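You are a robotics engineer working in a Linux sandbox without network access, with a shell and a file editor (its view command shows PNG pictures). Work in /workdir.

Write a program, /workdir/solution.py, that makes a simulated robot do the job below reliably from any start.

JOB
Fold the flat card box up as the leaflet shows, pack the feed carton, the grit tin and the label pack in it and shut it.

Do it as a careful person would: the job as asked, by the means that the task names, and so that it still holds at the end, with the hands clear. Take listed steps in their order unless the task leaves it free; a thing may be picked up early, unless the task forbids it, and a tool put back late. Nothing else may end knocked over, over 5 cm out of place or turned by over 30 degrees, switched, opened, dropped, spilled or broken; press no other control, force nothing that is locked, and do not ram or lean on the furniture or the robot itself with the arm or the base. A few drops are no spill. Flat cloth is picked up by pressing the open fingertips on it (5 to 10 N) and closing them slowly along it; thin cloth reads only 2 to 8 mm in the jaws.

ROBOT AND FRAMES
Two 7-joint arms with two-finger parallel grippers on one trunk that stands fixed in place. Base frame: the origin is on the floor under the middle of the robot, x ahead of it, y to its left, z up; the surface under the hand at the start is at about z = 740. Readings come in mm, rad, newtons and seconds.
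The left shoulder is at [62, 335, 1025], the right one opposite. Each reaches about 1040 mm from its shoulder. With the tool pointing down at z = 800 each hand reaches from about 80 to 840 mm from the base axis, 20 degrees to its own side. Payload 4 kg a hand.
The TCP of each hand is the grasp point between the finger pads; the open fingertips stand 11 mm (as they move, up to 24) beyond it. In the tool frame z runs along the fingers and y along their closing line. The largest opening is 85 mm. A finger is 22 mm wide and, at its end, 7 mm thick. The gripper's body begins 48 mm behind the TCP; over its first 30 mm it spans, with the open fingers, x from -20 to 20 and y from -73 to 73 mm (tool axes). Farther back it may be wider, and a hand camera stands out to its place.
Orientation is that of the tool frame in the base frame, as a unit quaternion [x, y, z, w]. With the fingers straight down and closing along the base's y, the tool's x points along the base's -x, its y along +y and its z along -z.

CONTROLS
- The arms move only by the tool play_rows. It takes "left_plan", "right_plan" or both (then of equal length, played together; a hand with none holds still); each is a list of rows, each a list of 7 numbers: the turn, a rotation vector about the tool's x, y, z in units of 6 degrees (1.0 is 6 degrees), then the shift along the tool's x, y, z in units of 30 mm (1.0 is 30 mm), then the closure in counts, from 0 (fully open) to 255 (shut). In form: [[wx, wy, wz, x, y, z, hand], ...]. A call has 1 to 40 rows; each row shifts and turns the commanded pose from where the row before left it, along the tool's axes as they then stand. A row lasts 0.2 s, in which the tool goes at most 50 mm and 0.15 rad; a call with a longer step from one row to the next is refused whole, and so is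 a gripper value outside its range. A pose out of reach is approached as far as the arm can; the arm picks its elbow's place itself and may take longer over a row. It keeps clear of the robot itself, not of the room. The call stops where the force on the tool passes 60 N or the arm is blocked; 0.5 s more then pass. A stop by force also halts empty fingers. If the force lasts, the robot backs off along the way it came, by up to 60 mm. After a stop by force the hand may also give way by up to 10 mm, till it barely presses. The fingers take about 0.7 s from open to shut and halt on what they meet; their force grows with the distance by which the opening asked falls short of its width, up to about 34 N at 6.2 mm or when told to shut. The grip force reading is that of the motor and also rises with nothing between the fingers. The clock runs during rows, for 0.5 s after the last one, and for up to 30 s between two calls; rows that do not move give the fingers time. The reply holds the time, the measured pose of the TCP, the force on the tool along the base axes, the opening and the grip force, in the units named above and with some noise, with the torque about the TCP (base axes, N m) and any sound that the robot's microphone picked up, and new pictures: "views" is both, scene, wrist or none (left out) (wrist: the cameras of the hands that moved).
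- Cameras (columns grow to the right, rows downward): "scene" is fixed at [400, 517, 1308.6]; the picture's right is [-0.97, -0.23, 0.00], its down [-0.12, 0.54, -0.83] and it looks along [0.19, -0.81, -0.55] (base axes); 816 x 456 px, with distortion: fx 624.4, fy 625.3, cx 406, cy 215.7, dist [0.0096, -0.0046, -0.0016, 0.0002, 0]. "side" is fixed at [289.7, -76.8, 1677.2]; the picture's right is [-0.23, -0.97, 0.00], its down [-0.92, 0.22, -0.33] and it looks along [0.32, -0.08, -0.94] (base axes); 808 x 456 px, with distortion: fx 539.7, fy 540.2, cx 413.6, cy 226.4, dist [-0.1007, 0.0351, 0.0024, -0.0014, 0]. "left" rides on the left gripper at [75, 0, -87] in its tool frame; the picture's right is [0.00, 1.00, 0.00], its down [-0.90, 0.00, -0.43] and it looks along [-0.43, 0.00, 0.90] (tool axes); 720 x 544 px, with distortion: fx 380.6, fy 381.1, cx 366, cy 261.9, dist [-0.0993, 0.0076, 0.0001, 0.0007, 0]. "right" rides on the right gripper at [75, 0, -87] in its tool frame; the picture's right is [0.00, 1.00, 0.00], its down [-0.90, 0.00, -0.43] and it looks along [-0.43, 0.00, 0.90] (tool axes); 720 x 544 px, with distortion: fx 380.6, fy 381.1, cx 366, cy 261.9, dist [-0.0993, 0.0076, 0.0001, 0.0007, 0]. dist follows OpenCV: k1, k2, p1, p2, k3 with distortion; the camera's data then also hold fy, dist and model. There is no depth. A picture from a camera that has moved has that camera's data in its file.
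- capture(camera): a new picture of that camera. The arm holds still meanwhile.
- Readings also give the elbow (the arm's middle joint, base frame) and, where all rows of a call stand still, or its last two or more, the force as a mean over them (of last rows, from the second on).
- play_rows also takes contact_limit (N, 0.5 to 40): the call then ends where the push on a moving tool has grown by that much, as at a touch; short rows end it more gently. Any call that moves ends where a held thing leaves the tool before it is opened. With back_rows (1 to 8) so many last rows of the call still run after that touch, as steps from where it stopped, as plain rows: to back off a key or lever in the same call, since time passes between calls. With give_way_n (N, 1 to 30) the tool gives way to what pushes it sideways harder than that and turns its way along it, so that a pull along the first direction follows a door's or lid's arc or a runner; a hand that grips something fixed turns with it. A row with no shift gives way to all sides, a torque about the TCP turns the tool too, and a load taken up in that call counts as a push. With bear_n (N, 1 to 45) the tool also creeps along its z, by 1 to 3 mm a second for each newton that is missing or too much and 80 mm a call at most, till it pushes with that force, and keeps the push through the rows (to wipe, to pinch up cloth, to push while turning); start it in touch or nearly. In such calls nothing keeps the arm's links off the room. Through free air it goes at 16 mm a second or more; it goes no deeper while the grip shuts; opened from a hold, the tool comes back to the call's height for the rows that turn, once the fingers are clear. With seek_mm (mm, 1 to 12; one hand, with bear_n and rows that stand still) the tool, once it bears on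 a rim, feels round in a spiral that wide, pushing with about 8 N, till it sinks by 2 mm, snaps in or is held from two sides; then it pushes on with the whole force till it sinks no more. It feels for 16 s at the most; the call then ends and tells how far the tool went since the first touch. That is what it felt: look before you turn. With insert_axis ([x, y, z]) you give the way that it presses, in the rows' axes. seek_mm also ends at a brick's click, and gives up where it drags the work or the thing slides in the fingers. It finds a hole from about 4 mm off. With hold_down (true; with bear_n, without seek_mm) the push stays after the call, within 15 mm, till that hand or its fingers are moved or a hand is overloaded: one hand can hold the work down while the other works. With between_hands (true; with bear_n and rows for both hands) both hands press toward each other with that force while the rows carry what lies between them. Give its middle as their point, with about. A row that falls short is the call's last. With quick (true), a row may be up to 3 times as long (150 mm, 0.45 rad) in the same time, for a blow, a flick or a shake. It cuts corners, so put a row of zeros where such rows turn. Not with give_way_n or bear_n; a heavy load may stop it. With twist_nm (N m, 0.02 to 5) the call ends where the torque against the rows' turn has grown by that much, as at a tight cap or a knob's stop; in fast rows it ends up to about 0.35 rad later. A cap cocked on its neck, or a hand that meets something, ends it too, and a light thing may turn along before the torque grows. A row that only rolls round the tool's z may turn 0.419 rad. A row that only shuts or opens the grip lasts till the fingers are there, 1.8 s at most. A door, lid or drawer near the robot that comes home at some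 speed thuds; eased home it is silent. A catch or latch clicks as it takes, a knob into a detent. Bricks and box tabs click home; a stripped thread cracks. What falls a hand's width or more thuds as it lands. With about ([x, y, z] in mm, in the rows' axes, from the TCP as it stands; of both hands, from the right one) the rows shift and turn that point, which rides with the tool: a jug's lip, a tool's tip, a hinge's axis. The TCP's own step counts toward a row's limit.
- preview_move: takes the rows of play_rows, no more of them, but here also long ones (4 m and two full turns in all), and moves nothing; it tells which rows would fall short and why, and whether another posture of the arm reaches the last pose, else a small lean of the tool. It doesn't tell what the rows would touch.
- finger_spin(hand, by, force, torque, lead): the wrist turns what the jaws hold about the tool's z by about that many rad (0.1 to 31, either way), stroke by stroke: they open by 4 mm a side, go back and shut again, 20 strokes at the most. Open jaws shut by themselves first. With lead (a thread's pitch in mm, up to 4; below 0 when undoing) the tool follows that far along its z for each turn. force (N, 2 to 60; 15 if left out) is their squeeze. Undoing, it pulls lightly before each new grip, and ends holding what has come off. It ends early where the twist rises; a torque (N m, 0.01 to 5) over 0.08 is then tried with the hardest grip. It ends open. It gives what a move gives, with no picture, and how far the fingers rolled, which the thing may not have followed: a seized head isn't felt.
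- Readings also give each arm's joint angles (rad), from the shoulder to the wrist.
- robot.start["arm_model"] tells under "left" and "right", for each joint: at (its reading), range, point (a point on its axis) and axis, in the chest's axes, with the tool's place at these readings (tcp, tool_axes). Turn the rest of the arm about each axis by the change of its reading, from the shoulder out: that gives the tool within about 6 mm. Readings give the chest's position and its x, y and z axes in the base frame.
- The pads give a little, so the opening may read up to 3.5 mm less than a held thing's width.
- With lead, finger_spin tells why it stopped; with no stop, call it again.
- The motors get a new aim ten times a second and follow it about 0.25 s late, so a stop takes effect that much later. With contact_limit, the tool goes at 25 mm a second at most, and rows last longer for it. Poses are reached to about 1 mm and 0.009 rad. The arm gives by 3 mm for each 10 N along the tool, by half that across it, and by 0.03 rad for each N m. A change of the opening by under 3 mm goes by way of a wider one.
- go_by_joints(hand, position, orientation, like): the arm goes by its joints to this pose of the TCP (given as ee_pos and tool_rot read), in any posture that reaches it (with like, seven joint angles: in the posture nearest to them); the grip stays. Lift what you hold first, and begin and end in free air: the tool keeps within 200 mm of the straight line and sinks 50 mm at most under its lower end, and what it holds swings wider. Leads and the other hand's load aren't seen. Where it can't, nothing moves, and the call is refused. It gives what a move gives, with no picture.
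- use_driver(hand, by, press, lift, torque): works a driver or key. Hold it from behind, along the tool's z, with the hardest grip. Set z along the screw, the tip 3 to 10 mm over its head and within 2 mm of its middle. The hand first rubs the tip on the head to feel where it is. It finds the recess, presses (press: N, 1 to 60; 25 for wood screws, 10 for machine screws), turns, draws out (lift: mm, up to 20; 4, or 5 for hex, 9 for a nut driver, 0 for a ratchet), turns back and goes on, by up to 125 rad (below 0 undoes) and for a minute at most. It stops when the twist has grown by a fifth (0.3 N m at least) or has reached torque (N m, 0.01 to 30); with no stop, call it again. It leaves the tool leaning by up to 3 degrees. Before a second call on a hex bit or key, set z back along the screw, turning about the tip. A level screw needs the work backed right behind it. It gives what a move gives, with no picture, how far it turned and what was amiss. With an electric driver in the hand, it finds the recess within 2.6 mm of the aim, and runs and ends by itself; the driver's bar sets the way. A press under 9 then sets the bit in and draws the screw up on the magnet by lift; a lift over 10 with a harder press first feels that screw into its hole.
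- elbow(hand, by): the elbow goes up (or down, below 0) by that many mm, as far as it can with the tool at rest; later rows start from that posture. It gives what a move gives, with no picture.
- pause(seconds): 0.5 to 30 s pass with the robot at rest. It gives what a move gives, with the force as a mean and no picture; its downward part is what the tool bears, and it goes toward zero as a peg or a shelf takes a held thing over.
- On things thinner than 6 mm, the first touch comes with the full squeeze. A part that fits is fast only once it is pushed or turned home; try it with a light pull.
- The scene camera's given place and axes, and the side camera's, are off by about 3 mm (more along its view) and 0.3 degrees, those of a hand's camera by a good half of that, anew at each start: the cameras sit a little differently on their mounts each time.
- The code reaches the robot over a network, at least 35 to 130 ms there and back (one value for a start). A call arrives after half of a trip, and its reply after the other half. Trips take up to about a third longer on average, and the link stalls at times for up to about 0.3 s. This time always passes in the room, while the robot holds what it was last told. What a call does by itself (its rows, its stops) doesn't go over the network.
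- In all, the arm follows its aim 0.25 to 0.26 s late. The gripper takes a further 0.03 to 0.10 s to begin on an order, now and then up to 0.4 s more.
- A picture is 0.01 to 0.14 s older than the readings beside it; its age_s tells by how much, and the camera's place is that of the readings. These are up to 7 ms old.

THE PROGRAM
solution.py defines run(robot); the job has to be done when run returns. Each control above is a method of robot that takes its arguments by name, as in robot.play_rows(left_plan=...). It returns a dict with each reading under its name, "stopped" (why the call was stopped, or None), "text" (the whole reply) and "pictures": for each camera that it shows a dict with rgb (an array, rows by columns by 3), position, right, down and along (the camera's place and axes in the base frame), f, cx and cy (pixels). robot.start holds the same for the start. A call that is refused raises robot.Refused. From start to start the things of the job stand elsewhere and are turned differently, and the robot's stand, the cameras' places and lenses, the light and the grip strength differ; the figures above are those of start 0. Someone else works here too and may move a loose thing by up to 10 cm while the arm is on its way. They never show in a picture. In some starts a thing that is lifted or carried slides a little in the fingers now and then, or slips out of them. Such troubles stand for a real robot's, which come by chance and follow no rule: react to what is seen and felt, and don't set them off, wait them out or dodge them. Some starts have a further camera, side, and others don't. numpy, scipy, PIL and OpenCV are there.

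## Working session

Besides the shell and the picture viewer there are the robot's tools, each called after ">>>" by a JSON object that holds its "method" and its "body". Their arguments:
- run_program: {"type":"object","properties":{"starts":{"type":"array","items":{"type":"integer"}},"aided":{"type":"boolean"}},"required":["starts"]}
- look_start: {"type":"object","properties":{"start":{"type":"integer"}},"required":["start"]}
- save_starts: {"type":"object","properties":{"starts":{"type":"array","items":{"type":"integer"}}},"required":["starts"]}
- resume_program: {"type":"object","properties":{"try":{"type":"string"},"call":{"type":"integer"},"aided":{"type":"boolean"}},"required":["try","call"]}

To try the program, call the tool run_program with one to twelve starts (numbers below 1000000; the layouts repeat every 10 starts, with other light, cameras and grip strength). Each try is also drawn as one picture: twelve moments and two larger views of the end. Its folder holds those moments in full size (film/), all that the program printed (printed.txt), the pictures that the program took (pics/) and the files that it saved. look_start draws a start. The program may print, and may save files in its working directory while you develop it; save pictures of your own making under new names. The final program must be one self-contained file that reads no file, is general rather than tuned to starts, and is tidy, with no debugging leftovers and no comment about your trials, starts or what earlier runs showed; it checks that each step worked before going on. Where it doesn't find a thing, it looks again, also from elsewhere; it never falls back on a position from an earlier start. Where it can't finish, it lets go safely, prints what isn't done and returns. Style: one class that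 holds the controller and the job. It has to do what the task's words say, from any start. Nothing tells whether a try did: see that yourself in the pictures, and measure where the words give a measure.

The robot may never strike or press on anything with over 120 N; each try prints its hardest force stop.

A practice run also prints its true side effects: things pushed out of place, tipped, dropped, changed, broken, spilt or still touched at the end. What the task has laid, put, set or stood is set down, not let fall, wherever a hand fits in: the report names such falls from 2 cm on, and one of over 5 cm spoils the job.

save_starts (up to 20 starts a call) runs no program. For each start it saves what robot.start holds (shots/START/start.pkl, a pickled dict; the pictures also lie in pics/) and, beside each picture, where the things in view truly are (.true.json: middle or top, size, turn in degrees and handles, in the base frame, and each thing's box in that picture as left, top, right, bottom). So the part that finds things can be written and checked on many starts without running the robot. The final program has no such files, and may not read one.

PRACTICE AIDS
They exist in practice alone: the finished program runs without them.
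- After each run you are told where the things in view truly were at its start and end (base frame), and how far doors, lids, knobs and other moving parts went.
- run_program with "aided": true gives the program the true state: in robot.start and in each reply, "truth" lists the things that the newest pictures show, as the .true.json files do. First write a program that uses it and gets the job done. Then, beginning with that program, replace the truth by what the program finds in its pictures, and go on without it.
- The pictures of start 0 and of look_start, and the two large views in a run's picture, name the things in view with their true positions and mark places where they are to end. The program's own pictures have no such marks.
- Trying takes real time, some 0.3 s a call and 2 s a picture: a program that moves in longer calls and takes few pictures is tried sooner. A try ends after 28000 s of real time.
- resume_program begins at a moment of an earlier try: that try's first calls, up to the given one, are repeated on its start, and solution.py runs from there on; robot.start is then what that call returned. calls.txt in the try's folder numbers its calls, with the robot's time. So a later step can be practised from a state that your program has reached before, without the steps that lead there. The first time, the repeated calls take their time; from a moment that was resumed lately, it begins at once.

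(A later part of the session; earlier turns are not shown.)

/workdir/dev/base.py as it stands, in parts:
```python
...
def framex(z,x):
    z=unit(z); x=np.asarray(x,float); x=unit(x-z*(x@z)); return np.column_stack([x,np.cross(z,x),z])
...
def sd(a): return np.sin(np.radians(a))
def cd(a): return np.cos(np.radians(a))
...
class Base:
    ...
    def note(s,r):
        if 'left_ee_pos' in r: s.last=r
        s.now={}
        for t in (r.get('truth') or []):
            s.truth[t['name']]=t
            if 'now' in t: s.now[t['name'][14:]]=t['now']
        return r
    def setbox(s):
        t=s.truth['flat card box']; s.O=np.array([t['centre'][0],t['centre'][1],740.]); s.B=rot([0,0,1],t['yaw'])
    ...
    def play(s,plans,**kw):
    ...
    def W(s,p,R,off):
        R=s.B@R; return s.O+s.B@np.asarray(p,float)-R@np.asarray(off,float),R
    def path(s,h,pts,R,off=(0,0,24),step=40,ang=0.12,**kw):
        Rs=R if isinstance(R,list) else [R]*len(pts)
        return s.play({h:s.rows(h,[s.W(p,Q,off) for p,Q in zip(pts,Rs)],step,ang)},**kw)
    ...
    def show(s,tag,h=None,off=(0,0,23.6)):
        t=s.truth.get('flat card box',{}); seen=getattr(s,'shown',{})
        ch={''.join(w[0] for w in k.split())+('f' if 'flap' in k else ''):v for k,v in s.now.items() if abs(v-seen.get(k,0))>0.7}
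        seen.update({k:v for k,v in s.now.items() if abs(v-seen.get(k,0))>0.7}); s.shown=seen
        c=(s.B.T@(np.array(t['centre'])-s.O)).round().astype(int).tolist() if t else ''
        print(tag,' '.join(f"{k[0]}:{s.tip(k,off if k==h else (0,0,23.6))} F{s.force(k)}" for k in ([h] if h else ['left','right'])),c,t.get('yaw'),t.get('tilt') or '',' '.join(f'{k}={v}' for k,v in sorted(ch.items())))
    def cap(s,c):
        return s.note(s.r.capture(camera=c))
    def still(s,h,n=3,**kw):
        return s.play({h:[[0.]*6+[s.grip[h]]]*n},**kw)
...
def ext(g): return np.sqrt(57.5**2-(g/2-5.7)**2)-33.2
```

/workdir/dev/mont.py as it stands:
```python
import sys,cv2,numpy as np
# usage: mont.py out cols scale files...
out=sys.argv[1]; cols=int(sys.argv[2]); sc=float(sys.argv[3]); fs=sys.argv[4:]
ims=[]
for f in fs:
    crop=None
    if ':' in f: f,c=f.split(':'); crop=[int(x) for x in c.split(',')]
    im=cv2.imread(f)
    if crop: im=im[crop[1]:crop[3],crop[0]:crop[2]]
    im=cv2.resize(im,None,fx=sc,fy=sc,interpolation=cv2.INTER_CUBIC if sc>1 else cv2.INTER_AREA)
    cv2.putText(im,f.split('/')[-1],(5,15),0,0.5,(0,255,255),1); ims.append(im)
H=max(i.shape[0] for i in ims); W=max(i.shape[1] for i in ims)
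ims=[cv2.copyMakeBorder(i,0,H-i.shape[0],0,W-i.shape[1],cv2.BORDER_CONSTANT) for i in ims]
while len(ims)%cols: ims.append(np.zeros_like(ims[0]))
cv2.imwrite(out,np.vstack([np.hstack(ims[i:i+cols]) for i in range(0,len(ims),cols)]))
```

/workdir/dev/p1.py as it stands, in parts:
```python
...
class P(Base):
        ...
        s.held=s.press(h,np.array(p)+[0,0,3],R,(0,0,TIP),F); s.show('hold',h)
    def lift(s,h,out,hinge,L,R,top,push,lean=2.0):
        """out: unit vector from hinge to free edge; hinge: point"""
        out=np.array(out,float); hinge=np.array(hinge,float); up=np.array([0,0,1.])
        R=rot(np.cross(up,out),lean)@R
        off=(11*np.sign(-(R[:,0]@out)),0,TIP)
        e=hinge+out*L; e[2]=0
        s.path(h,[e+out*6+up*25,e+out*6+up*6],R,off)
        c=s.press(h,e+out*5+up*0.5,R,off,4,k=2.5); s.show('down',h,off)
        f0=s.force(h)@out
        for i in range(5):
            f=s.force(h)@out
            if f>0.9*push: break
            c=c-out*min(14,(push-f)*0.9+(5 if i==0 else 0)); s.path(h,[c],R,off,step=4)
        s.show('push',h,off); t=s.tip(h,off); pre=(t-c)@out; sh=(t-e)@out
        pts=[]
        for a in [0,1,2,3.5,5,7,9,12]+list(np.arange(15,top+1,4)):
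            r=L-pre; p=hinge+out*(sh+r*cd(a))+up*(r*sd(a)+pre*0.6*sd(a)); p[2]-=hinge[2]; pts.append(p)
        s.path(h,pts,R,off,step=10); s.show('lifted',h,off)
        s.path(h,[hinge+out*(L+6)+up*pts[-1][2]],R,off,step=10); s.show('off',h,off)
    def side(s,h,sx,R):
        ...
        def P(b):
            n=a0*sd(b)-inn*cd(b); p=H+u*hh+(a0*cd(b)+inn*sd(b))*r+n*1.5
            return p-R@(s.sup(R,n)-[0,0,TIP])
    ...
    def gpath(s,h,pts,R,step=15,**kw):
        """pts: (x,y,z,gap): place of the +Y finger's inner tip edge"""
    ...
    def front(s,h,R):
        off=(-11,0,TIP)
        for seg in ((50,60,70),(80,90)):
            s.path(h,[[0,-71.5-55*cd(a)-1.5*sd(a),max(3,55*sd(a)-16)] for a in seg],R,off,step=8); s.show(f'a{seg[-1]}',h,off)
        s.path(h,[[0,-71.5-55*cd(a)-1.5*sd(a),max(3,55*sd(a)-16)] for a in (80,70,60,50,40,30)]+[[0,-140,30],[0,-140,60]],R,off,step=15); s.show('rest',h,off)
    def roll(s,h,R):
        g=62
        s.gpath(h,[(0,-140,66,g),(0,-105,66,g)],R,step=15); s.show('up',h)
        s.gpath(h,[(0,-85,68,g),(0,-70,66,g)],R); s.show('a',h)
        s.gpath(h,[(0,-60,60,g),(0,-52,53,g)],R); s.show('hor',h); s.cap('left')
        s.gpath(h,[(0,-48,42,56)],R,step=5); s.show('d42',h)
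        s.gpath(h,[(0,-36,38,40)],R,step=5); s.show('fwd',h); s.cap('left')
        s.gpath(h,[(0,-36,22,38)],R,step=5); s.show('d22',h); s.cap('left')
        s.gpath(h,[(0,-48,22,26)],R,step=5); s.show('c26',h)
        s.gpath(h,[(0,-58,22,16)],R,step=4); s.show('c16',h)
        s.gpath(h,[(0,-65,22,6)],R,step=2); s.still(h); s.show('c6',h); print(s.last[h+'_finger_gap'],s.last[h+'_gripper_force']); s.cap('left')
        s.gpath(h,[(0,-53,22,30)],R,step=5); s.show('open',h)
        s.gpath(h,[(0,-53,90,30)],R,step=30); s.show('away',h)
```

>>> {"method": "run_program", "body": {"starts": [1], "aided": true}}

```text
start 1: the program ran to its end; ended at 130 s after 58 calls; force stops 0; side effects: kit box is still touched; kit box inner is still touched; picture: runs/024_start1/film.png
truly, at the start (base frame, mm): flat card box middle [533.0, -49.0, 741.0], turned 9.0 degrees; feed carton middle [764.0, 108.0, 749.0], turned 61.0 degrees; flat card box inside top [533.0, -47.0, 743.0], turned 9.0 degrees; grit tin middle [709.0, 216.0, 749.0], turned 13.0 degrees; label pack middle [724.0, -26.0, 749.0], turned -91.0 degrees; flat card box front wall middle [549.0, -144.0, 741.0], turned to -0.0 degrees (shut 90.0, open 0.0); flat card box wall top middle [553.0, -171.0, 741.0], turned to -0.0 degrees (shut 90.0, open 0.0); flat card box inner wall middle [557.0, -199.0, 741.0], turned to 0.0 degrees (shut 90.0, open 0.0); flat card box left front ear middle [444.0, -162.0, 741.0], turned to -0.0 degrees (shut 90.0, open 0.0); flat card box left side middle [428.0, -66.0, 741.0], turned to -0.0 degrees (shut 90.0, open 0.0); flat card box right front ear middle [653.0, -128.0, 741.0], turned to -0.0 degrees (shut 90.0, open 0.0); flat card box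 right side middle [638.0, -32.0, 741.0], turned to -0.0 degrees (shut 90.0, open 0.0); flat card box back wall middle [518.0, 46.0, 741.0], turned to -0.0 degrees (shut 90.0, open 0.0); flat card box left back ear middle [413.0, 29.0, 741.0], turned to 0.0 degrees (shut 90.0, open 0.0); flat card box lid flap middle [490.0, 221.0, 741.0], turned to 0.0 degrees (shut 90.0, open 0.0); flat card box right back ear middle [623.0, 63.0, 741.0], turned to 0.0 degrees (shut 90.0, open 0.0)
truly, at the end (base frame, mm): flat card box middle [534.0, -51.0, 741.0], turned 9.0 degrees; feed carton middle [764.0, 108.0, 749.0], turned 61.0 degrees; flat card box inside top [534.0, -50.0, 743.0], turned 9.0 degrees; grit tin middle [709.0, 216.0, 749.0], turned 13.0 degrees; label pack middle [724.0, -26.0, 749.0], turned -91.0 degrees; flat card box inner wall middle [554.0, -180.0, 768.0], turned to 76.3 degrees (shut 90.0, open 0.0); flat card box back wall middle [520.0, 44.0, 742.0], turned to 0.6 degrees (shut 90.0, open 0.0); flat card box wall top middle [553.0, -174.0, 743.0], turned to 4.0 degrees (shut 90.0, open 0.0); flat card box front wall middle [549.0, -147.0, 742.0], turned to 1.8 degrees (shut 90.0, open 0.0); flat card box left front ear middle [480.0, -142.0, 774.0], turned to 63.0 degrees (shut 90.0, open 0.0); flat card box right front ear middle [614.0, -122.0, 775.0], turned to 62.1 degrees (shut 90.0, open 0.0); flat card box left back ear middle [430.0, 30.0, 764.0], turned to -0.1 degrees (shut 90.0, open 0.0); flat card box right back ear middle [610.0, 57.0, 764.0], turned to -0.3 degrees (shut 90.0, open 0.0); flat card box left side middle [444.0, -65.0, 764.0], turned to 67.0 degrees (shut 90.0, open 0.0); flat card box right side middle [625.0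, -38.0, 764.0], turned to 65.6 degrees (shut 90.0, open 0.0); flat card box lid middle [506.0, 134.0, 742.0], turned to -0.6 degrees (shut 90.0, open 0.0)
truly, parts that move: flat card box front wall turns from 90 (shut) to 0 (open) degrees: -0 at the start, -0.2 to 5.3 on the way, 1.8 at the end; flat card box wall top turns from 90 (shut) to 0 (open) degrees: -0 at the start, -0.3 to 13.5 on the way, 4 at the end; flat card box inner wall turns from 90 (shut) to 0 (open) degrees: 0 at the start, 0 to 130.1 on the way, 76.3 at the end; flat card box left front ear turns from 90 (shut) to 0 (open) degrees: -0 at the start, -0 to 124.5 on the way, 63 at the end; flat card box left side turns from 90 (shut) to 0 (open) degrees: -0 at the start, -0 to 130 on the way, 67 at the end; flat card box right front ear turns from 90 (shut) to 0 (open) degrees: -0 at the start, -0.1 to 123.2 on the way, 62.1 at the end; flat card box right side turns from 90 (shut) to 0 (open) degrees: -0 at the start, -0 to 129.8 on the way, 65.6 at the end; flat card box back wall turns from 90 (shut) to 0 (open) degrees: -0 at the start, -0 to 0.6 on the way, 0.6 at the end
5, 0.246]
hold l:[-0.5 45.   6.1] F[-5.5 10.6 35.2] [0, 0, 1] 9.0  
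joints right [0.19, 0.5, -0.48, 1.96, 0.11, 0.66, -0.54] 0.0 [0.204, 0.496, -0.459, 1.96, 0.094, 0.654, -0.518]
down r:[-135.6   45.1    1.7] F[-0.6 -1.6  8. ] [0, 0, 1] 9.0  
push r:[-130.5   46.3    1. ] F[-15.9  -0.4  14.2] [0, 0, 1] 9.0  
lifted r:[-119.7   44.7   28.5] F[-11.8  -1.3   4.2] [3, -1, 1] 9.0  ls=34.2
off r:[-135.7   45.1   31.6] F[ 0.9 -0.   0.5] [3, -1, 1] 9.0  ls=11.5
over r:[-58.3  -9.5  31.9] F[-2.1  1.4  1.6] [0, 0, 1] 9.0  ls=130.0
rest r:[-114.1   -9.3   29.3] F[-0.4  1.  -0.5] [0, 0, 1] 9.0  ls=69.9
rest r:[-126.    -9.9   71.5] F[-0.  -0.8 -0.5] [0, 0, 1] 9.0  
down r:[135.   44.9   1.5] F[-3.3 -1.8  8. ] [0, 0, 1] 9.0  
push r:[128.3  43.9   1.3] F[14.2  1.2  2.5] [-2, -1, 1] 9.0  
lifted r:[113.8  42.8  34.4] F[ 8.2 -0.3  2. ] [-3, -2, 1] 9.0  rs=42.8
off r:[135.1  45.8  31.2] F[-0.6  0.2  0.1] [-3, -2, 1] 9.0  rs=16.7
over r:[57.4 -9.9 32.4] F[ 1.6 -0.3  1.9] [0, 0, 1] 9.0  rs=129.8
rest r:[112.1 -10.3  28.4] F[ 0.2  0.2 -0.4] [0, 0, 1] 9.0  rs=69.3
rest r:[124.4 -10.2  69.7] F[ 0.3 -0.1  0.6] [0, 0, 1] 9.0  
b90 r:[ 47.7 -80.3  30.3] F[-0.  -0.8  0.6] [0, 0, 1] 9.0  rfe=90.4 rs=71.3
b128 r:[ 44.2 -54.6  31.1] F[ 0.   0.1 -0.3] [0, 0, 1] 9.0  rfe=123.2 rs=68.0
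rest r:[  66.9 -105.6   85.1] F[ 0.2 -0.2 -0.5] [0, 0, 1] 9.0  rfe=62.1 rs=65.6
b90 r:[-47.8 -80.7  30.9] F[ 0.2 -2.  -0.3] [0, 0, 1] 9.0  lfe=89.6 ls=71.8
b128 r:[-45.4 -54.   31.4] F[ 0.  -0.4  0.1] [0, 0, 1] 9.0  lfe=124.5 ls=70.0
rest r:[ -67.8 -103.9   86.3] F[ 0.6 -0.7  1.1] [0, 0, 1] 9.0  lfe=63.0 ls=67.1
down r:[   0.6 -177.8    0.7] F[-2.4  0.2  8.8] [0, 0, 1] 9.0  
push r:[   1.3 -174.8    0.3] F[ -1.8 -16.2   9.3] [0, 0, 1] 9.0  
lifted r:[   1.  -152.5   40.1] F[-1.2 -9.4  8. ] [0, 1, 1] 9.0  iw=44.5 wt=13.3
off r:[   0.2 -179.9   38.2] F[ 0.7 -0.2 -0.6] [0, 1, 1] 9.0  iw=18.5 wt=1.9
over r:[  1.2 -99.1  26.8] F[-0.3 -2.8  1.1] [0, 0, 1] 9.0  fw=3.3 iw=130.1 lfe=75.5 rfe=75.5 wt=12.9
rest r:[   0.9 -158.2   28.1] F[-0.1  0.2 -0.1] [0, 0, 1] 9.0  fw=1.1 iw=69.6 lfe=63.0 rfe=62.1 wt=3.5
rest r:[   0.  -169.3   69.9] F[ 0.5  0.  -0.5] [0, 0, 1] 9.0  
down r:[   0.7 -136.3    9.2] F[-6.7 -4.3 17.3] [0, 0, 1] 9.0  fw=-0.2 iw=79.8 wt=-0.2
push r:[   0.8 -129.3    9.9] F[ -6.1 -13.5  17.2] [0, 0, 1] 9.0  iw=89.5
lifted r:[  -0.3 -111.9   31.5] F[ 0.7 -2.4  0.3] [0, 0, 1] 9.0  fw=5.3 iw=112.8 rfe=63.6 wt=8.2
off r:[  -1.2 -135.    34. ] F[ 0.2 -0.1  1. ] [0, 0, 1] 9.0  fw=1.7 iw=76.3 rfe=62.1 wt=4.0
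```

```bash
cd /workdir; tail -14 runs/024_start1/calls.txt | tr '\n' ';'; python3 - <<'EOF'
s=open('dev/p1.py').read()
s=s.replace("top,push,lean=2.0):","top,push,lean=2.0,far=0):").replace("[e+out*6+up*25,e+out*6+up*6]","[e+out*(6+far)+up*25,e+out*(6+far)+up*4,e+out*6+up*4]")
s=s.replace("        s.path(h,[hinge+out*(L+6)+up*pts[-1][2]]","        if far: return\n        s.path(h,[hinge+out*(L+6)+up*pts[-1][2]]")
open('dev/p1.py','w').write(s)
s=open('dev/base.py').read()
s=s.replace("        s.now={}\n","        s.now={}; s.n=getattr(s,'n',-1)+1\n").replace("print(tag,' '.join(f\"{k[0]}","print(s.n,tag,' '.join(f\"{k[0]}")
open('dev/base.py','w').write(s)
EOF
cat > dev/e22.py <<'EOF'
def run(robot):
    b=P(robot); b.cap('side'); b.setbox(); b.show('')
    R=framex([0,0,-1],[0,-1,0])
    b.lift('right',[0,-1,0],[0,-71.5,1.5],57,R,40,14,lean=1.5,far=25); b.setbox()
    b.front('right',R)
    b.setbox()
    R=framex([0,sd(3),-cd(3)],[1,0,0])
    b.path('right',[[0,-180,70]],R)
    b.roll('right',R)
    b.cap('side'); b.cap('right'); b.cap('left')
EOF
cat dev/base.py dev/p1.py dev/e22.py > solution.py
```

```text
45 100.6 s play_rows;46 102.0 s play_rows;47 102.8 s play_rows;48 107.2 s play_rows;49 109.3 s play_rows;50 113.3 s play_rows;51 114.4 s play_rows;52 119.0 s play_rows;53 121.1 s play_rows;54 122.3 s play_rows;55 123.3 s play_rows;56 124.7 s play_rows;57 128.2 s play_rows;58 130.2 s play_rows;
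```

>>> {"method": "resume_program", "body": {"try": "024_start1", "call": 53, "aided": true}}

```text
start 1: the program ran to its end; ended at 151 s after 29 calls; force stops 0; side effects: kit box inner is still touched; kit box is still touched; picture: runs/025_start1/film.png
truly, at the start (base frame, mm): flat card box middle [533.0, -49.0, 741.0], turned 9.0 degrees; feed carton middle [764.0, 108.0, 749.0], turned 61.0 degrees; flat card box inside top [533.0, -47.0, 743.0], turned 9.0 degrees; grit tin middle [709.0, 216.0, 749.0], turned 13.0 degrees; label pack middle [724.0, -26.0, 749.0], turned -91.0 degrees; flat card box front wall middle [549.0, -144.0, 741.0], turned to -0.0 degrees (shut 90.0, open 0.0); flat card box wall top middle [553.0, -171.0, 741.0], turned to -0.0 degrees (shut 90.0, open 0.0); flat card box inner wall middle [557.0, -199.0, 741.0], turned to 0.0 degrees (shut 90.0, open 0.0); flat card box left front ear middle [444.0, -162.0, 741.0], turned to -0.0 degrees (shut 90.0, open 0.0); flat card box left side middle [428.0, -66.0, 741.0], turned to -0.0 degrees (shut 90.0, open 0.0); flat card box right front ear middle [653.0, -128.0, 741.0], turned to -0.0 degrees (shut 90.0, open 0.0); flat card box right side middle [638.0, -32.0, 741.0], turned to -0.0 degrees (shut 90.0, open 0.0); flat card box back wall middle [518.0, 46.0, 741.0], turned to -0.0 degrees (shut 90.0, open 0.0); flat card box left back ear middle [413.0, 29.0, 741.0], turned to 0.0 degrees (shut 90.0, open 0.0); flat card box lid flap middle [490.0, 221.0, 741.0], turned to 0.0 degrees (shut 90.0, open 0.0); flat card box right back ear middle [623.0, 63.0, 741.0], turned to 0.0 degrees (shut 90.0, open 0.0)
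truly, at the end (base frame, mm): flat card box middle [534.0, -51.0, 741.0], turned 8.0 degrees; feed carton middle [764.0, 108.0, 749.0], turned 61.0 degrees; flat card box inside top [533.0, -49.0, 743.0], turned 8.0 degrees; grit tin middle [709.0, 216.0, 749.0], turned 13.0 degrees; label pack middle [724.0, -26.0, 749.0], turned -91.0 degrees; flat card box inner wall middle [545.0, -127.0, 802.0], turned to 84.4 degrees (shut 90.0, open 0.0); flat card box back wall middle [519.0, 44.0, 741.0], turned to -0.0 degrees (shut 90.0, open 0.0); flat card box wall top middle [548.0, -147.0, 787.0], turned to 8.0 degrees (shut 90.0, open 0.0); flat card box front wall middle [546.0, -134.0, 763.0], turned to 60.5 degrees (shut 90.0, open 0.0); flat card box right front ear middle [607.0, -116.0, 774.0], turned to 77.0 degrees (shut 90.0, open 0.0); flat card box left front ear middle [482.0, -134.0, 774.0], turned to 77.2 degrees (shut 90.0, open 0.0); flat card box left back ear middle [431.0, 30.0, 764.0], turned to -0.3 degrees (shut 90.0, open 0.0); flat card box right back ear middle [609.0, 57.0, 764.0], turned to -0.3 degrees (shut 90.0, open 0.0); flat card box left side middle [445.0, -64.0, 765.0], turned to 70.0 degrees (shut 90.0, open 0.0); flat card box right side middle [623.0, -38.0, 765.0], turned to 69.6 degrees (shut 90.0, open 0.0); flat card box lid middle [506.0, 134.0, 742.0], turned to 0.0 degrees (shut 90.0, open 0.0)
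truly, parts that move: flat card box front wall turns from 90 (shut) to 0 (open) degrees: -0 at the start, -0.2 to 96 on the way, 60.5 at the end; flat card box wall top turns from 90 (shut) to 0 (open) degrees: -0 at the start, -0 to 14.9 on the way, 8 at the end; flat card box inner wall turns from 90 (shut) to 0 (open) degrees: 0 at the start, 0 to 129.9 on the way, 84.4 at the end; flat card box left front ear turns from 90 (shut) to 0 (open) degrees: -0 at the start, -0.1 to 123.9 on the way, 77.2 at the end; flat card box left side turns from 90 (shut) to 0 (open) degrees: -0 at the start, -0 to 131.4 on the way, 70 at the end; flat card box right front ear turns from 90 (shut) to 0 (open) degrees: -0 at the start, -0.1 to 124.5 on the way, 77 at the end; flat card box right side turns from 90 (shut) to 0 (open) degrees: -0 at the start, -0 to 129.2 on the way, 69.6 at the end; flat card box back wall turns from 90 (shut) to 0 (open) degrees: -0 at the start, -0 to 0.6 on the way, -0 at the end
1  l:[-0.5 43.9  6.1] F[-0.7  3.1 33.8] r:[   0.4 -180.    69.9] F[-0.9 -0.9 -0.2] [0, 0, 1] 9.0  fw=1.1 iw=69.6 lfe=62.8 ls=67.6 rfe=62.5 rs=66.0 wt=4.4
4 down r:[   0.2 -133.4    0.6] F[-0.2 -1.5  6.4] [0, 0, 1] 9.0  fw=0.4 iw=82.9
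5 push r:[   0.6 -129.     0.4] F[ -2.1 -12.8   7.9] [0, 0, 1] 9.0  iw=88.3 wt=5.7
6 lifted r:[  -0.1 -114.5   35. ] F[ 0.9 -7.8  4.5] [-1, 0, 1] 8.0  fw=40.1 iw=70.3
7 a70 r:[ -1.5 -93.1  35.5] F[-0.3 -3.1  1.9] [0, 0, 1] 8.0  fw=68.0 iw=63.8 lfe=79.1 ls=62.1 rfe=79.4 rs=61.7
8 a90 r:[ -0.8 -74.7  38.9] F[-1.5 -3.7  0.5] [0, 0, 1] 8.0  fw=88.4 iw=58.1 lfe=99.6 rfe=99.8 wt=2.4
9 rest r:[  -0.4 -139.9   59.2] F[0.3 0.6 0.5] [0, 0, 1] 8.0  fw=41.9 lfe=62.8 rfe=62.5
11 up r:[  -0.9 -134.5   57.7] F[-0.1  0.2  0.1] [1, 0, 1] 8.0  fw=46.5 iw=73.0 lfe=63.9 rfe=63.5 wt=4.4
12 a r:[  -0.9 -100.3   59. ] F[ 1.5 -1.   2.7] [1, 0, 1] 8.0  fw=69.7 iw=76.5 lfe=86.2 ls=63.0 rfe=86.7 rs=62.6
13 hor r:[ -0.8 -81.5  49.6] F[0.3 0.4 5.6] [1, 0, 1] 8.0  fw=72.1 iw=79.2 lfe=89.7 ls=65.0 rfe=90.0 rs=64.6 wt=5.4
15 d42 r:[ -1.1 -74.   38.6] F[1.1 0.  5.6] [1, 0, 1] 8.0  fw=67.6 iw=81.3 lfe=84.3 ls=65.8 rfe=84.7 rs=65.5
16 fwd r:[ -0.7 -57.7  38.2] F[-0.7 -4.1  7. ] [1, 0, 1] 8.0  fw=89.7 iw=76.4 lfe=112.3 ls=68.9 rfe=112.6 rs=68.8 wt=3.8
18 d22 r:[  0.5 -55.6  25.7] F[-1.5 -3.4 11.1] [1, 0, 1] 8.0  fw=96.0 iw=75.0 lfe=119.6 ls=71.4 rfe=119.9 rs=71.2 wt=2.5
20 c26 r:[  0.5 -57.4  26.4] F[-0.9  1.1 11.3] [1, 0, 1] 8.0  fw=93.5 iw=76.6 lfe=116.4 rfe=116.8
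21 c16 r:[  0.9 -60.9  28.7] F[-0.5  2.2 13.7] [1, 0, 1] 8.0  fw=88.8 iw=78.3 lfe=110.4 ls=69.9 rfe=110.8 rs=69.7 wt=3.4
23 c6 r:[  1.  -63.4  29.5] F[-0.7  2.6 14.4] [1, 0, 1] 8.0  fw=85.5 iw=81.0 lfe=106.9 rfe=107.3
39.0 11.8
25 open r:[  1.  -63.7  29.6] F[-1.6  0.5 16. ] [1, 0, 1] 8.0  
   ! stopped in row 3 (right hand): the held thing left the tool; the commanded pose is now the measured one
26 away r:[  1.3 -66.4  61.1] F[-0.4 -2.3 21.8] [1, 0, 1] 8.0  fw=60.6 iw=84.0 lfe=77.2 rfe=76.9 wt=8.1
```

```bash
cd /workdir; python3 - <<'EOF'
s=open('dev/p1.py').read()
a=s.index("    def roll(")
s=s[:a]+'''    def roll(s,h,R):
        g=56
        s.gpath(h,[(0,-140,66,g),(0,-105,66,g)],R,step=15); s.show('up',h); print(s.last[h+'_finger_gap'])
        s.gpath(h,[(0,-85,67,g),(0,-73,64,g)],R); s.show('a',h)
        s.gpath(h,[(0,-70,52,g)],R,step=5); s.show('hor',h); s.cap('left')
        s.gpath(h,[(0,-70,40,g)],R,step=5); s.show('d40',h)
        s.gpath(h,[(0,-68,37,38)],R,step=1); s.show('g38',h)
        s.gpath(h,[(0,-55,35,36)],R,step=5); s.show('fwd',h); s.cap('left')
        s.gpath(h,[(0,-44,30,32)],R,step=5); s.show('fwd',h); s.cap('left')
        s.gpath(h,[(0,-48,22,26)],R,step=5); s.show('c26',h)
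        s.gpath(h,[(0,-58,22,16)],R,step=4); s.show('c16',h); s.cap('left')
        s.gpath(h,[(0,-65,22,6)],R,step=2); s.still(h); s.show('c6',h); print(s.last[h+'_finger_gap'],s.last[h+'_gripper_force']); s.cap('left')
'''
open('dev/p1.py','w').write(s)
EOF
cat > dev/e23.py <<'EOF'
def run(robot):
    b=P(robot); b.cap('side'); b.setbox(); b.show('')
    R=framex([0,sd(3),-cd(3)],[1,0,0])
    b.roll('right',R)
    b.cap('side'); b.cap('right')
EOF
cat dev/base.py dev/p1.py dev/e23.py > solution.py
```

```text
(no output)
```

>>> {"method": "resume_program", "body": {"try": "025_start1", "call": 63, "aided": true}}

```text
start 1: the program ran to its end; ended at 152 s after 19 calls; force stops 0; side effects: kit box is still touched; kit box front is still touched; kit box roll is still touched; kit box inner is still touched; picture: runs/026_start1/film.png
truly, at the start (base frame, mm): flat card box middle [533.0, -49.0, 741.0], turned 9.0 degrees; feed carton middle [764.0, 108.0, 749.0], turned 61.0 degrees; flat card box inside top [533.0, -47.0, 743.0], turned 9.0 degrees; grit tin middle [709.0, 216.0, 749.0], turned 13.0 degrees; label pack middle [724.0, -26.0, 749.0], turned -91.0 degrees; flat card box front wall middle [549.0, -144.0, 741.0], turned to -0.0 degrees (shut 90.0, open 0.0); flat card box wall top middle [553.0, -171.0, 741.0], turned to -0.0 degrees (shut 90.0, open 0.0); flat card box inner wall middle [557.0, -199.0, 741.0], turned to 0.0 degrees (shut 90.0, open 0.0); flat card box left front ear middle [444.0, -162.0, 741.0], turned to -0.0 degrees (shut 90.0, open 0.0); flat card box left side middle [428.0, -66.0, 741.0], turned to -0.0 degrees (shut 90.0, open 0.0); flat card box right front ear middle [653.0, -128.0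, 741.0], turned to -0.0 degrees (shut 90.0, open 0.0); flat card box right side middle [638.0, -32.0, 741.0], turned to -0.0 degrees (shut 90.0, open 0.0); flat card box back wall middle [518.0, 46.0, 741.0], turned to -0.0 degrees (shut 90.0, open 0.0); flat card box left back ear middle [413.0, 29.0, 741.0], turned to 0.0 degrees (shut 90.0, open 0.0); flat card box lid flap middle [490.0, 221.0, 741.0], turned to 0.0 degrees (shut 90.0, open 0.0); flat card box right back ear middle [623.0, 63.0, 741.0], turned to 0.0 degrees (shut 90.0, open 0.0)
truly, at the end (base frame, mm): flat card box middle [534.0, -51.0, 741.0], turned 8.0 degrees; feed carton middle [764.0, 108.0, 749.0], turned 61.0 degrees; flat card box inside top [533.0, -50.0, 743.0], turned 8.0 degrees; grit tin middle [709.0, 216.0, 749.0], turned 13.0 degrees; label pack middle [724.0, -26.0, 749.0], turned -91.0 degrees; flat card box wall top middle [545.0, -126.0, 794.0], turned to 1.7 degrees (shut 90.0, open 0.0); flat card box inner wall middle [541.0, -102.0, 800.0], turned to 86.9 degrees (shut 90.0, open 0.0); flat card box front wall middle [545.0, -124.0, 766.0], turned to 85.6 degrees (shut 90.0, open 0.0); flat card box back wall middle [520.0, 44.0, 742.0], turned to 0.6 degrees (shut 90.0, open 0.0); flat card box right front ear middle [603.0, -101.0, 773.0], turned to 106.8 degrees (shut 90.0, open 0.0); flat card box left front ear middle [482.0, -120.0, 773.0], turned to 105.9 degrees (shut 90.0, open 0.0); flat card box left back ear middle [432.0, 30.0, 765.0], turned to -0.3 degrees (shut 90.0, open 0.0); flat card box right back ear middle [607.0, 56.0, 765.0], turned to -0.3 degrees (shut 90.0, open 0.0); flat card box left side middle [446.0, -64.0, 765.0], turned to 73.9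 degrees (shut 90.0, open 0.0); flat card box right side middle [621.0, -38.0, 765.0], turned to 73.7 degrees (shut 90.0, open 0.0); flat card box lid middle [506.0, 134.0, 742.0], turned to -0.6 degrees (shut 90.0, open 0.0)
truly, parts that move: flat card box front wall turns from 90 (shut) to 0 (open) degrees: -0 at the start, -0 to 90 on the way, 85.6 at the end; flat card box wall top turns from 90 (shut) to 0 (open) degrees: -0 at the start, -0 to 7 on the way, 1.7 at the end; flat card box inner wall turns from 90 (shut) to 0 (open) degrees: 0 at the start, 0 to 94.5 on the way, 86.9 at the end; flat card box left front ear turns from 90 (shut) to 0 (open) degrees: -0 at the start, -0 to 111.2 on the way, 105.9 at the end; flat card box left side turns from 90 (shut) to 0 (open) degrees: -0 at the start, -0 to 73.9 on the way, 73.9 at the end; flat card box right front ear turns from 90 (shut) to 0 (open) degrees: -0 at the start, -0 to 112 on the way, 106.8 at the end; flat card box right side turns from 90 (shut) to 0 (open) degrees: -0 at the start, -0 to 73.7 on the way, 73.7 at the end; flat card box back wall turns from 90 (shut) to 0 (open) degrees: -0 at the start, -0 to 0.6 on the way, 0.6 at the end
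1  l:[-0.9 44.   6.1] F[-0.5  3.3 34. ] r:[  -1.1 -179.2   70.1] F[-0.8 -0.8 -0.1] [0, 0, 1] 8.0  fw=41.6 iw=58.5 lfe=62.8 ls=62.5 rfe=62.5 rs=62.0 wt=2.6
2 up r:[  -1.1 -132.8   59.8] F[-0.4  0.3  0.1] [0, 0, 1] 8.0  fw=46.5 iw=70.7 lfe=63.8 rfe=63.4 wt=4.2
56.4
3 a r:[  -0.9 -100.7   59.8] F[-0.8 -1.3  2.9] [0, 0, 1] 8.0  fw=67.1 iw=79.6 lfe=83.9 ls=64.8 rfe=84.6 rs=64.3 wt=5.4
4 hor r:[ -0.4 -96.5  50.2] F[-0.3  0.6  5.4] [0, 0, 1] 8.0  fw=57.1 iw=88.3 lfe=75.4 ls=70.0 rfe=75.6 rs=69.8
6 d40 r:[ -0.  -97.1  37.1] F[-0.5 -0.   6. ] [0, 0, 1] 8.0  fw=47.0 iw=94.5 lfe=71.7 ls=72.6 rfe=71.7 rs=72.6 wt=7.0
7 g38 r:[  1.  -88.7  37.8] F[-2.2 -3.9  7. ] [0, 0, 1] 8.0  fw=55.7 iw=92.6 lfe=80.4 ls=71.1 rfe=80.8 rs=70.8
8 fwd r:[  1.4 -74.   37.3] F[-0.9 -4.4  6.6] [0, 0, 1] 8.0  fw=72.6 iw=89.2 lfe=101.0 rfe=101.6 wt=6.3
10 fwd r:[  1.5 -61.8  32.1] F[ 0.8 -4.3  5.9] [0, 0, 1] 8.0  fw=90.0 iw=80.9 lfe=111.2 ls=73.5 rfe=112.0 rs=73.2 wt=3.9
12 c26 r:[  1.7 -62.1  29.9] F[-3.5 -4.1 14. ] [0, 0, 1] 8.0  iw=83.6 wt=1.8
13 c16 r:[  1.6 -63.2  30.2] F[-0.4 -0.  13.5] [0, 0, 1] 8.0  fw=87.8 iw=84.8 lfe=108.2 rfe=109.1
16 c6 r:[  1.7 -65.1  30.2] F[-0.4  0.7 15. ] [0, 0, 1] 8.0  fw=85.8 iw=86.7 lfe=106.0 rfe=106.9
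35.3 14.1
```

```bash
cd /workdir; python3 dev/mont.py pics/m.png 3 1.3 $(ls runs/026_start1/pics/*_left.png | tail -5 | sed 's/$/:380,0,720,400/') $(ls runs/026_start1/pics/*_right.png | tail -1):190,100,530,500
```

```text
(no output)
```

View /workdir/pics/m.png

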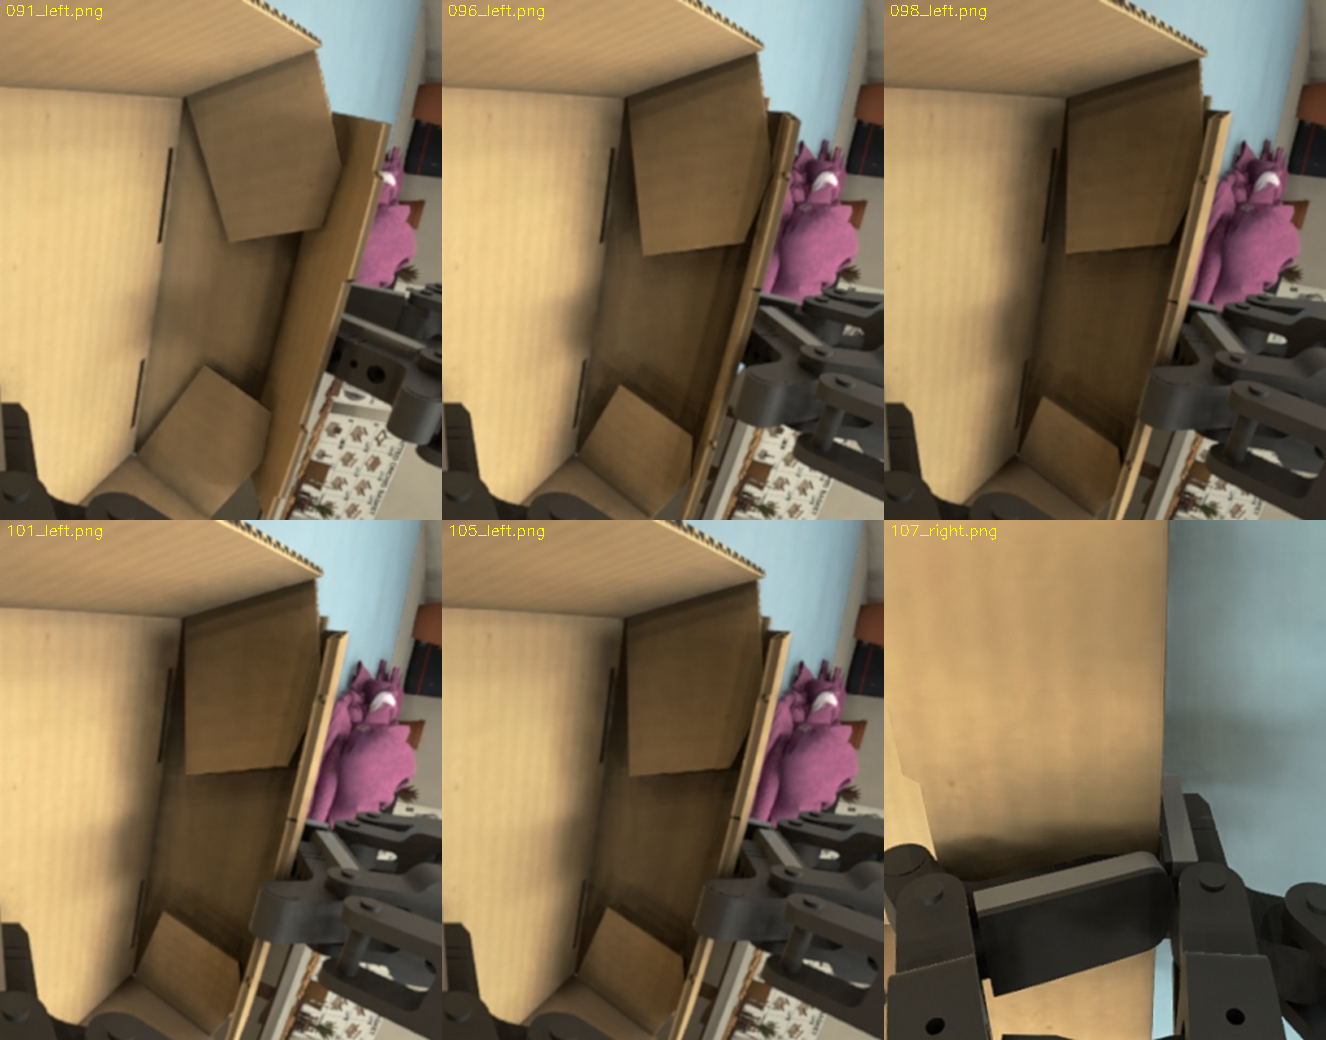

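```bash
cd /workdir; python3 - <<'EOF'
s=open('dev/p1.py').read()
a=s.index("    def roll(")
s=s[:a]+'''    def bpath(s,h,pts,step=15,wait=0,**kw):
        """pts: (y,z,lean,gap): place of the outer finger's inner tip edge"""
        rows=[]
        for (y,z,lam,g) in pts:
            R=framex([0,sd(lam),-cd(lam)],[1,0,0]); sy=np.sign(R[1,1])
            s.grip[h]=float(np.clip((85-g)/0.335,0,255))
            rows+=s.rows(h,[s.W([0,y,z],R,(0,-sy*max(g,0)/2,ext(max(g,0))-0.4))],step)+[[0.]*6+[s.grip[h]]]*wait
        return s.play({h:rows},**kw)
    def roll(s,h):
        s.bpath(h,[(-150,50,55,85),(-125,14,55,85)],step=30); s.show('pre',h)
        s.bpath(h,[(-71.5-26*cd(a)-1.5*sd(a),1.5+26*sd(a)-1.5*cd(a),55,85) for a in (35,50,65,80,90)],step=5); s.show('up',h); s.cap('left')
        r=30
        def K(psi):
            A=np.array([-71+r*cd(psi)+1.5*sd(psi),57-r*sd(psi)+1.5*cd(psi)]); B=np.array([-73,57-r]); d=A-B
            return (B[0],B[1],np.degrees(np.arctan2(d[1],d[0])),np.hypot(*d))
        s.bpath(h,[(-73,27,55,g) for g in (75,65,58)],wait=1); s.show('g58',h)
        for seg in ((-15,0),(10,20,30),(40,50),(60,70)):
            s.bpath(h,[K(p) for p in seg],wait=1); s.show(f'psi{seg[-1]} g{s.last[h+"_finger_gap"]}',h); s.cap('left')
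        for g in (9,5,0):
            s.bpath(h,[(-68.3-max(g,8)/2,24,0,g)],wait=2); s.show(f'g{s.last[h+"_finger_gap"]} {s.last[h+"_gripper_force"]}',h)
        s.cap('left')
'''
open('dev/p1.py','w').write(s)
EOF
sed -i "s/b.roll('right',R)/b.roll('right')/" dev/e23.py; cat dev/base.py dev/p1.py dev/e23.py > solution.py
```

```text
(no output)
```

>>> {"method": "resume_program", "body": {"try": "025_start1", "call": 63, "aided": true}}

```text
start 1: the program ran to its end; ended at 156 s after 19 calls; force stops 0; side effects: kit box is still touched; kit box roll is still touched; kit box inner is still touched; picture: runs/027_start1/film.png
truly, at the start (base frame, mm): flat card box middle [533.0, -49.0, 741.0], turned 9.0 degrees; feed carton middle [764.0, 108.0, 749.0], turned 61.0 degrees; flat card box inside top [533.0, -47.0, 743.0], turned 9.0 degrees; grit tin middle [709.0, 216.0, 749.0], turned 13.0 degrees; label pack middle [724.0, -26.0, 749.0], turned -91.0 degrees; flat card box front wall middle [549.0, -144.0, 741.0], turned to -0.0 degrees (shut 90.0, open 0.0); flat card box wall top middle [553.0, -171.0, 741.0], turned to -0.0 degrees (shut 90.0, open 0.0); flat card box inner wall middle [557.0, -199.0, 741.0], turned to 0.0 degrees (shut 90.0, open 0.0); flat card box left front ear middle [444.0, -162.0, 741.0], turned to -0.0 degrees (shut 90.0, open 0.0); flat card box left side middle [428.0, -66.0, 741.0], turned to -0.0 degrees (shut 90.0, open 0.0); flat card box right front ear middle [653.0, -128.0, 741.0], turned to -0.0 degrees (shut 90.0, open 0.0); flat card box right side middle [638.0, -32.0, 741.0], turned to -0.0 degrees (shut 90.0, open 0.0); flat card box back wall middle [518.0, 46.0, 741.0], turned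 to -0.0 degrees (shut 90.0, open 0.0); flat card box left back ear middle [413.0, 29.0, 741.0], turned to 0.0 degrees (shut 90.0, open 0.0); flat card box lid flap middle [490.0, 221.0, 741.0], turned to 0.0 degrees (shut 90.0, open 0.0); flat card box right back ear middle [623.0, 63.0, 741.0], turned to 0.0 degrees (shut 90.0, open 0.0)
truly, at the end (base frame, mm): flat card box middle [534.0, -51.0, 741.0], turned 8.0 degrees; feed carton middle [764.0, 108.0, 749.0], turned 61.0 degrees; flat card box inside top [534.0, -50.0, 743.0], turned 8.0 degrees; grit tin middle [709.0, 216.0, 749.0], turned 13.0 degrees; label pack middle [724.0, -26.0, 749.0], turned -91.0 degrees; flat card box wall top middle [546.0, -136.0, 792.0], turned to 3.2 degrees (shut 90.0, open 0.0); flat card box inner wall middle [544.0, -117.0, 809.0], turned to 68.2 degrees (shut 90.0, open 0.0); flat card box front wall middle [545.0, -129.0, 765.0], turned to 73.9 degrees (shut 90.0, open 0.0); flat card box back wall middle [520.0, 44.0, 742.0], turned to 0.6 degrees (shut 90.0, open 0.0); flat card box right front ear middle [607.0, -113.0, 775.0], turned to 82.9 degrees (shut 90.0, open 0.0); flat card box left front ear middle [482.0, -131.0, 774.0], turned to 83.1 degrees (shut 90.0, open 0.0); flat card box left back ear middle [431.0, 30.0, 764.0], turned to -0.3 degrees (shut 90.0, open 0.0); flat card box right back ear middle [609.0, 57.0, 764.0], turned to -0.3 degrees (shut 90.0, open 0.0); flat card box left side middle [445.0, -64.0, 765.0], turned to 70.0 degrees (shut 90.0, open 0.0); flat card box right side middle [623.0, -38.0, 764.0], turned to 69.1 degrees (shut 90.0, open 0.0); flat card box lid middle [506.0, 134.0, 742.0], turned to -0.6 degrees (shut 90.0,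 open 0.0)
truly, parts that move: flat card box front wall turns from 90 (shut) to 0 (open) degrees: -0 at the start, -0 to 84.7 on the way, 73.9 at the end; flat card box wall top turns from 90 (shut) to 0 (open) degrees: -0 at the start, -1.4 to 3.2 on the way, 3.2 at the end; flat card box inner wall turns from 90 (shut) to 0 (open) degrees: 0 at the start, 0 to 90.9 on the way, 68.2 at the end; flat card box left front ear turns from 90 (shut) to 0 (open) degrees: -0 at the start, -0 to 105.4 on the way, 83.1 at the end; flat card box left side turns from 90 (shut) to 0 (open) degrees: -0 at the start, -0 to 70.6 on the way, 70 at the end; flat card box right front ear turns from 90 (shut) to 0 (open) degrees: -0 at the start, -0 to 106.2 on the way, 82.9 at the end; flat card box right side turns from 90 (shut) to 0 (open) degrees: -0 at the start, -0 to 70.2 on the way, 69.1 at the end; flat card box back wall turns from 90 (shut) to 0 (open) degrees: -0 at the start, -0 to 0.6 on the way, 0.6 at the end
1  l:[-0.9 44.   6.1] F[-0.5  3.3 34. ] r:[  -1.1 -179.2   70.1] F[-0.8 -0.8 -0.1] [0, 0, 1] 8.0  fw=41.6 iw=58.5 lfe=62.8 ls=62.5 rfe=62.5 rs=62.0 wt=2.6
2 pre r:[ -0.7 -89.8  41.4] F[-0.2  0.5  0. ] [0, 0, 1] 8.0  
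3 up r:[ -0.1 -41.3  54.4] F[-0.4 -5.4  0.3] [0, 0, 1] 8.0  fw=79.8 lfe=88.9 ls=60.7 rfe=89.5 rs=59.9
5 g58 r:[  0.3 -58.1  47.5] F[-2.1 -9.5  1.7] [0, 0, 1] 8.0  fw=72.0 iw=79.6 lfe=83.5 ls=66.1 rfe=84.5 rs=65.3 wt=0.7
6 psi0 g57.5 r:[  0.2 -55.7  47.3] F[-1.9 -3.1 12.6] [0, 0, 1] 8.0  fw=76.6 iw=83.8 lfe=91.5 ls=66.8 rfe=92.2 rs=66.2 wt=-1.4
8 psi30 g54.4 r:[  0.2 -50.4  46.8] F[-1.1  4.9 21.7] [0, 0, 1] 8.0  fw=84.7 iw=85.2 lfe=105.4 ls=69.0 rfe=106.2 rs=68.5
10 psi50 g47.8 r:[  1.4 -62.3  38.9] F[-2.  -3.4 14.9] [0, 0, 1] 8.0  fw=69.4 iw=90.9 lfe=85.6 ls=69.9 rfe=86.3 rs=69.4
12 psi70 g47.8 r:[  1.4 -57.7  36.9] F[-1.2  6.8 12.4] [0, 0, 1] 8.0  fw=76.9 lfe=97.3 rfe=98.1 rs=70.2
14 g40.5 24.1 r:[  1.4 -69.6  31.4] F[-1.7 -5.8 12.9] [0, 0, 1] 8.0  iw=67.4 lfe=84.4 rfe=84.2 rs=69.1 wt=2.7
15 g40.5 22.6 r:[  1.5 -71.3  31.4] F[-1.5 -4.4 11.6] [0, 0, 1] 8.0  fw=76.2 iw=66.3
16 g39.9 22.8 r:[  1.5 -73.5  30.8] F[-1.3 -4.9 11.3] [0, 0, 1] 8.0  fw=73.9 iw=68.2 lfe=83.2 rfe=82.9
```

```bash
cd /workdir; python3 dev/mont.py pics/m.png 3 1.3 $(ls runs/027_start1/pics/*_left.png | tail -6 | head -5 | sed 's/$/:380,100,720,500/') $(ls runs/027_start1/pics/*_right.png | tail -1):190,100,530,500
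```

```text
(no output)
```

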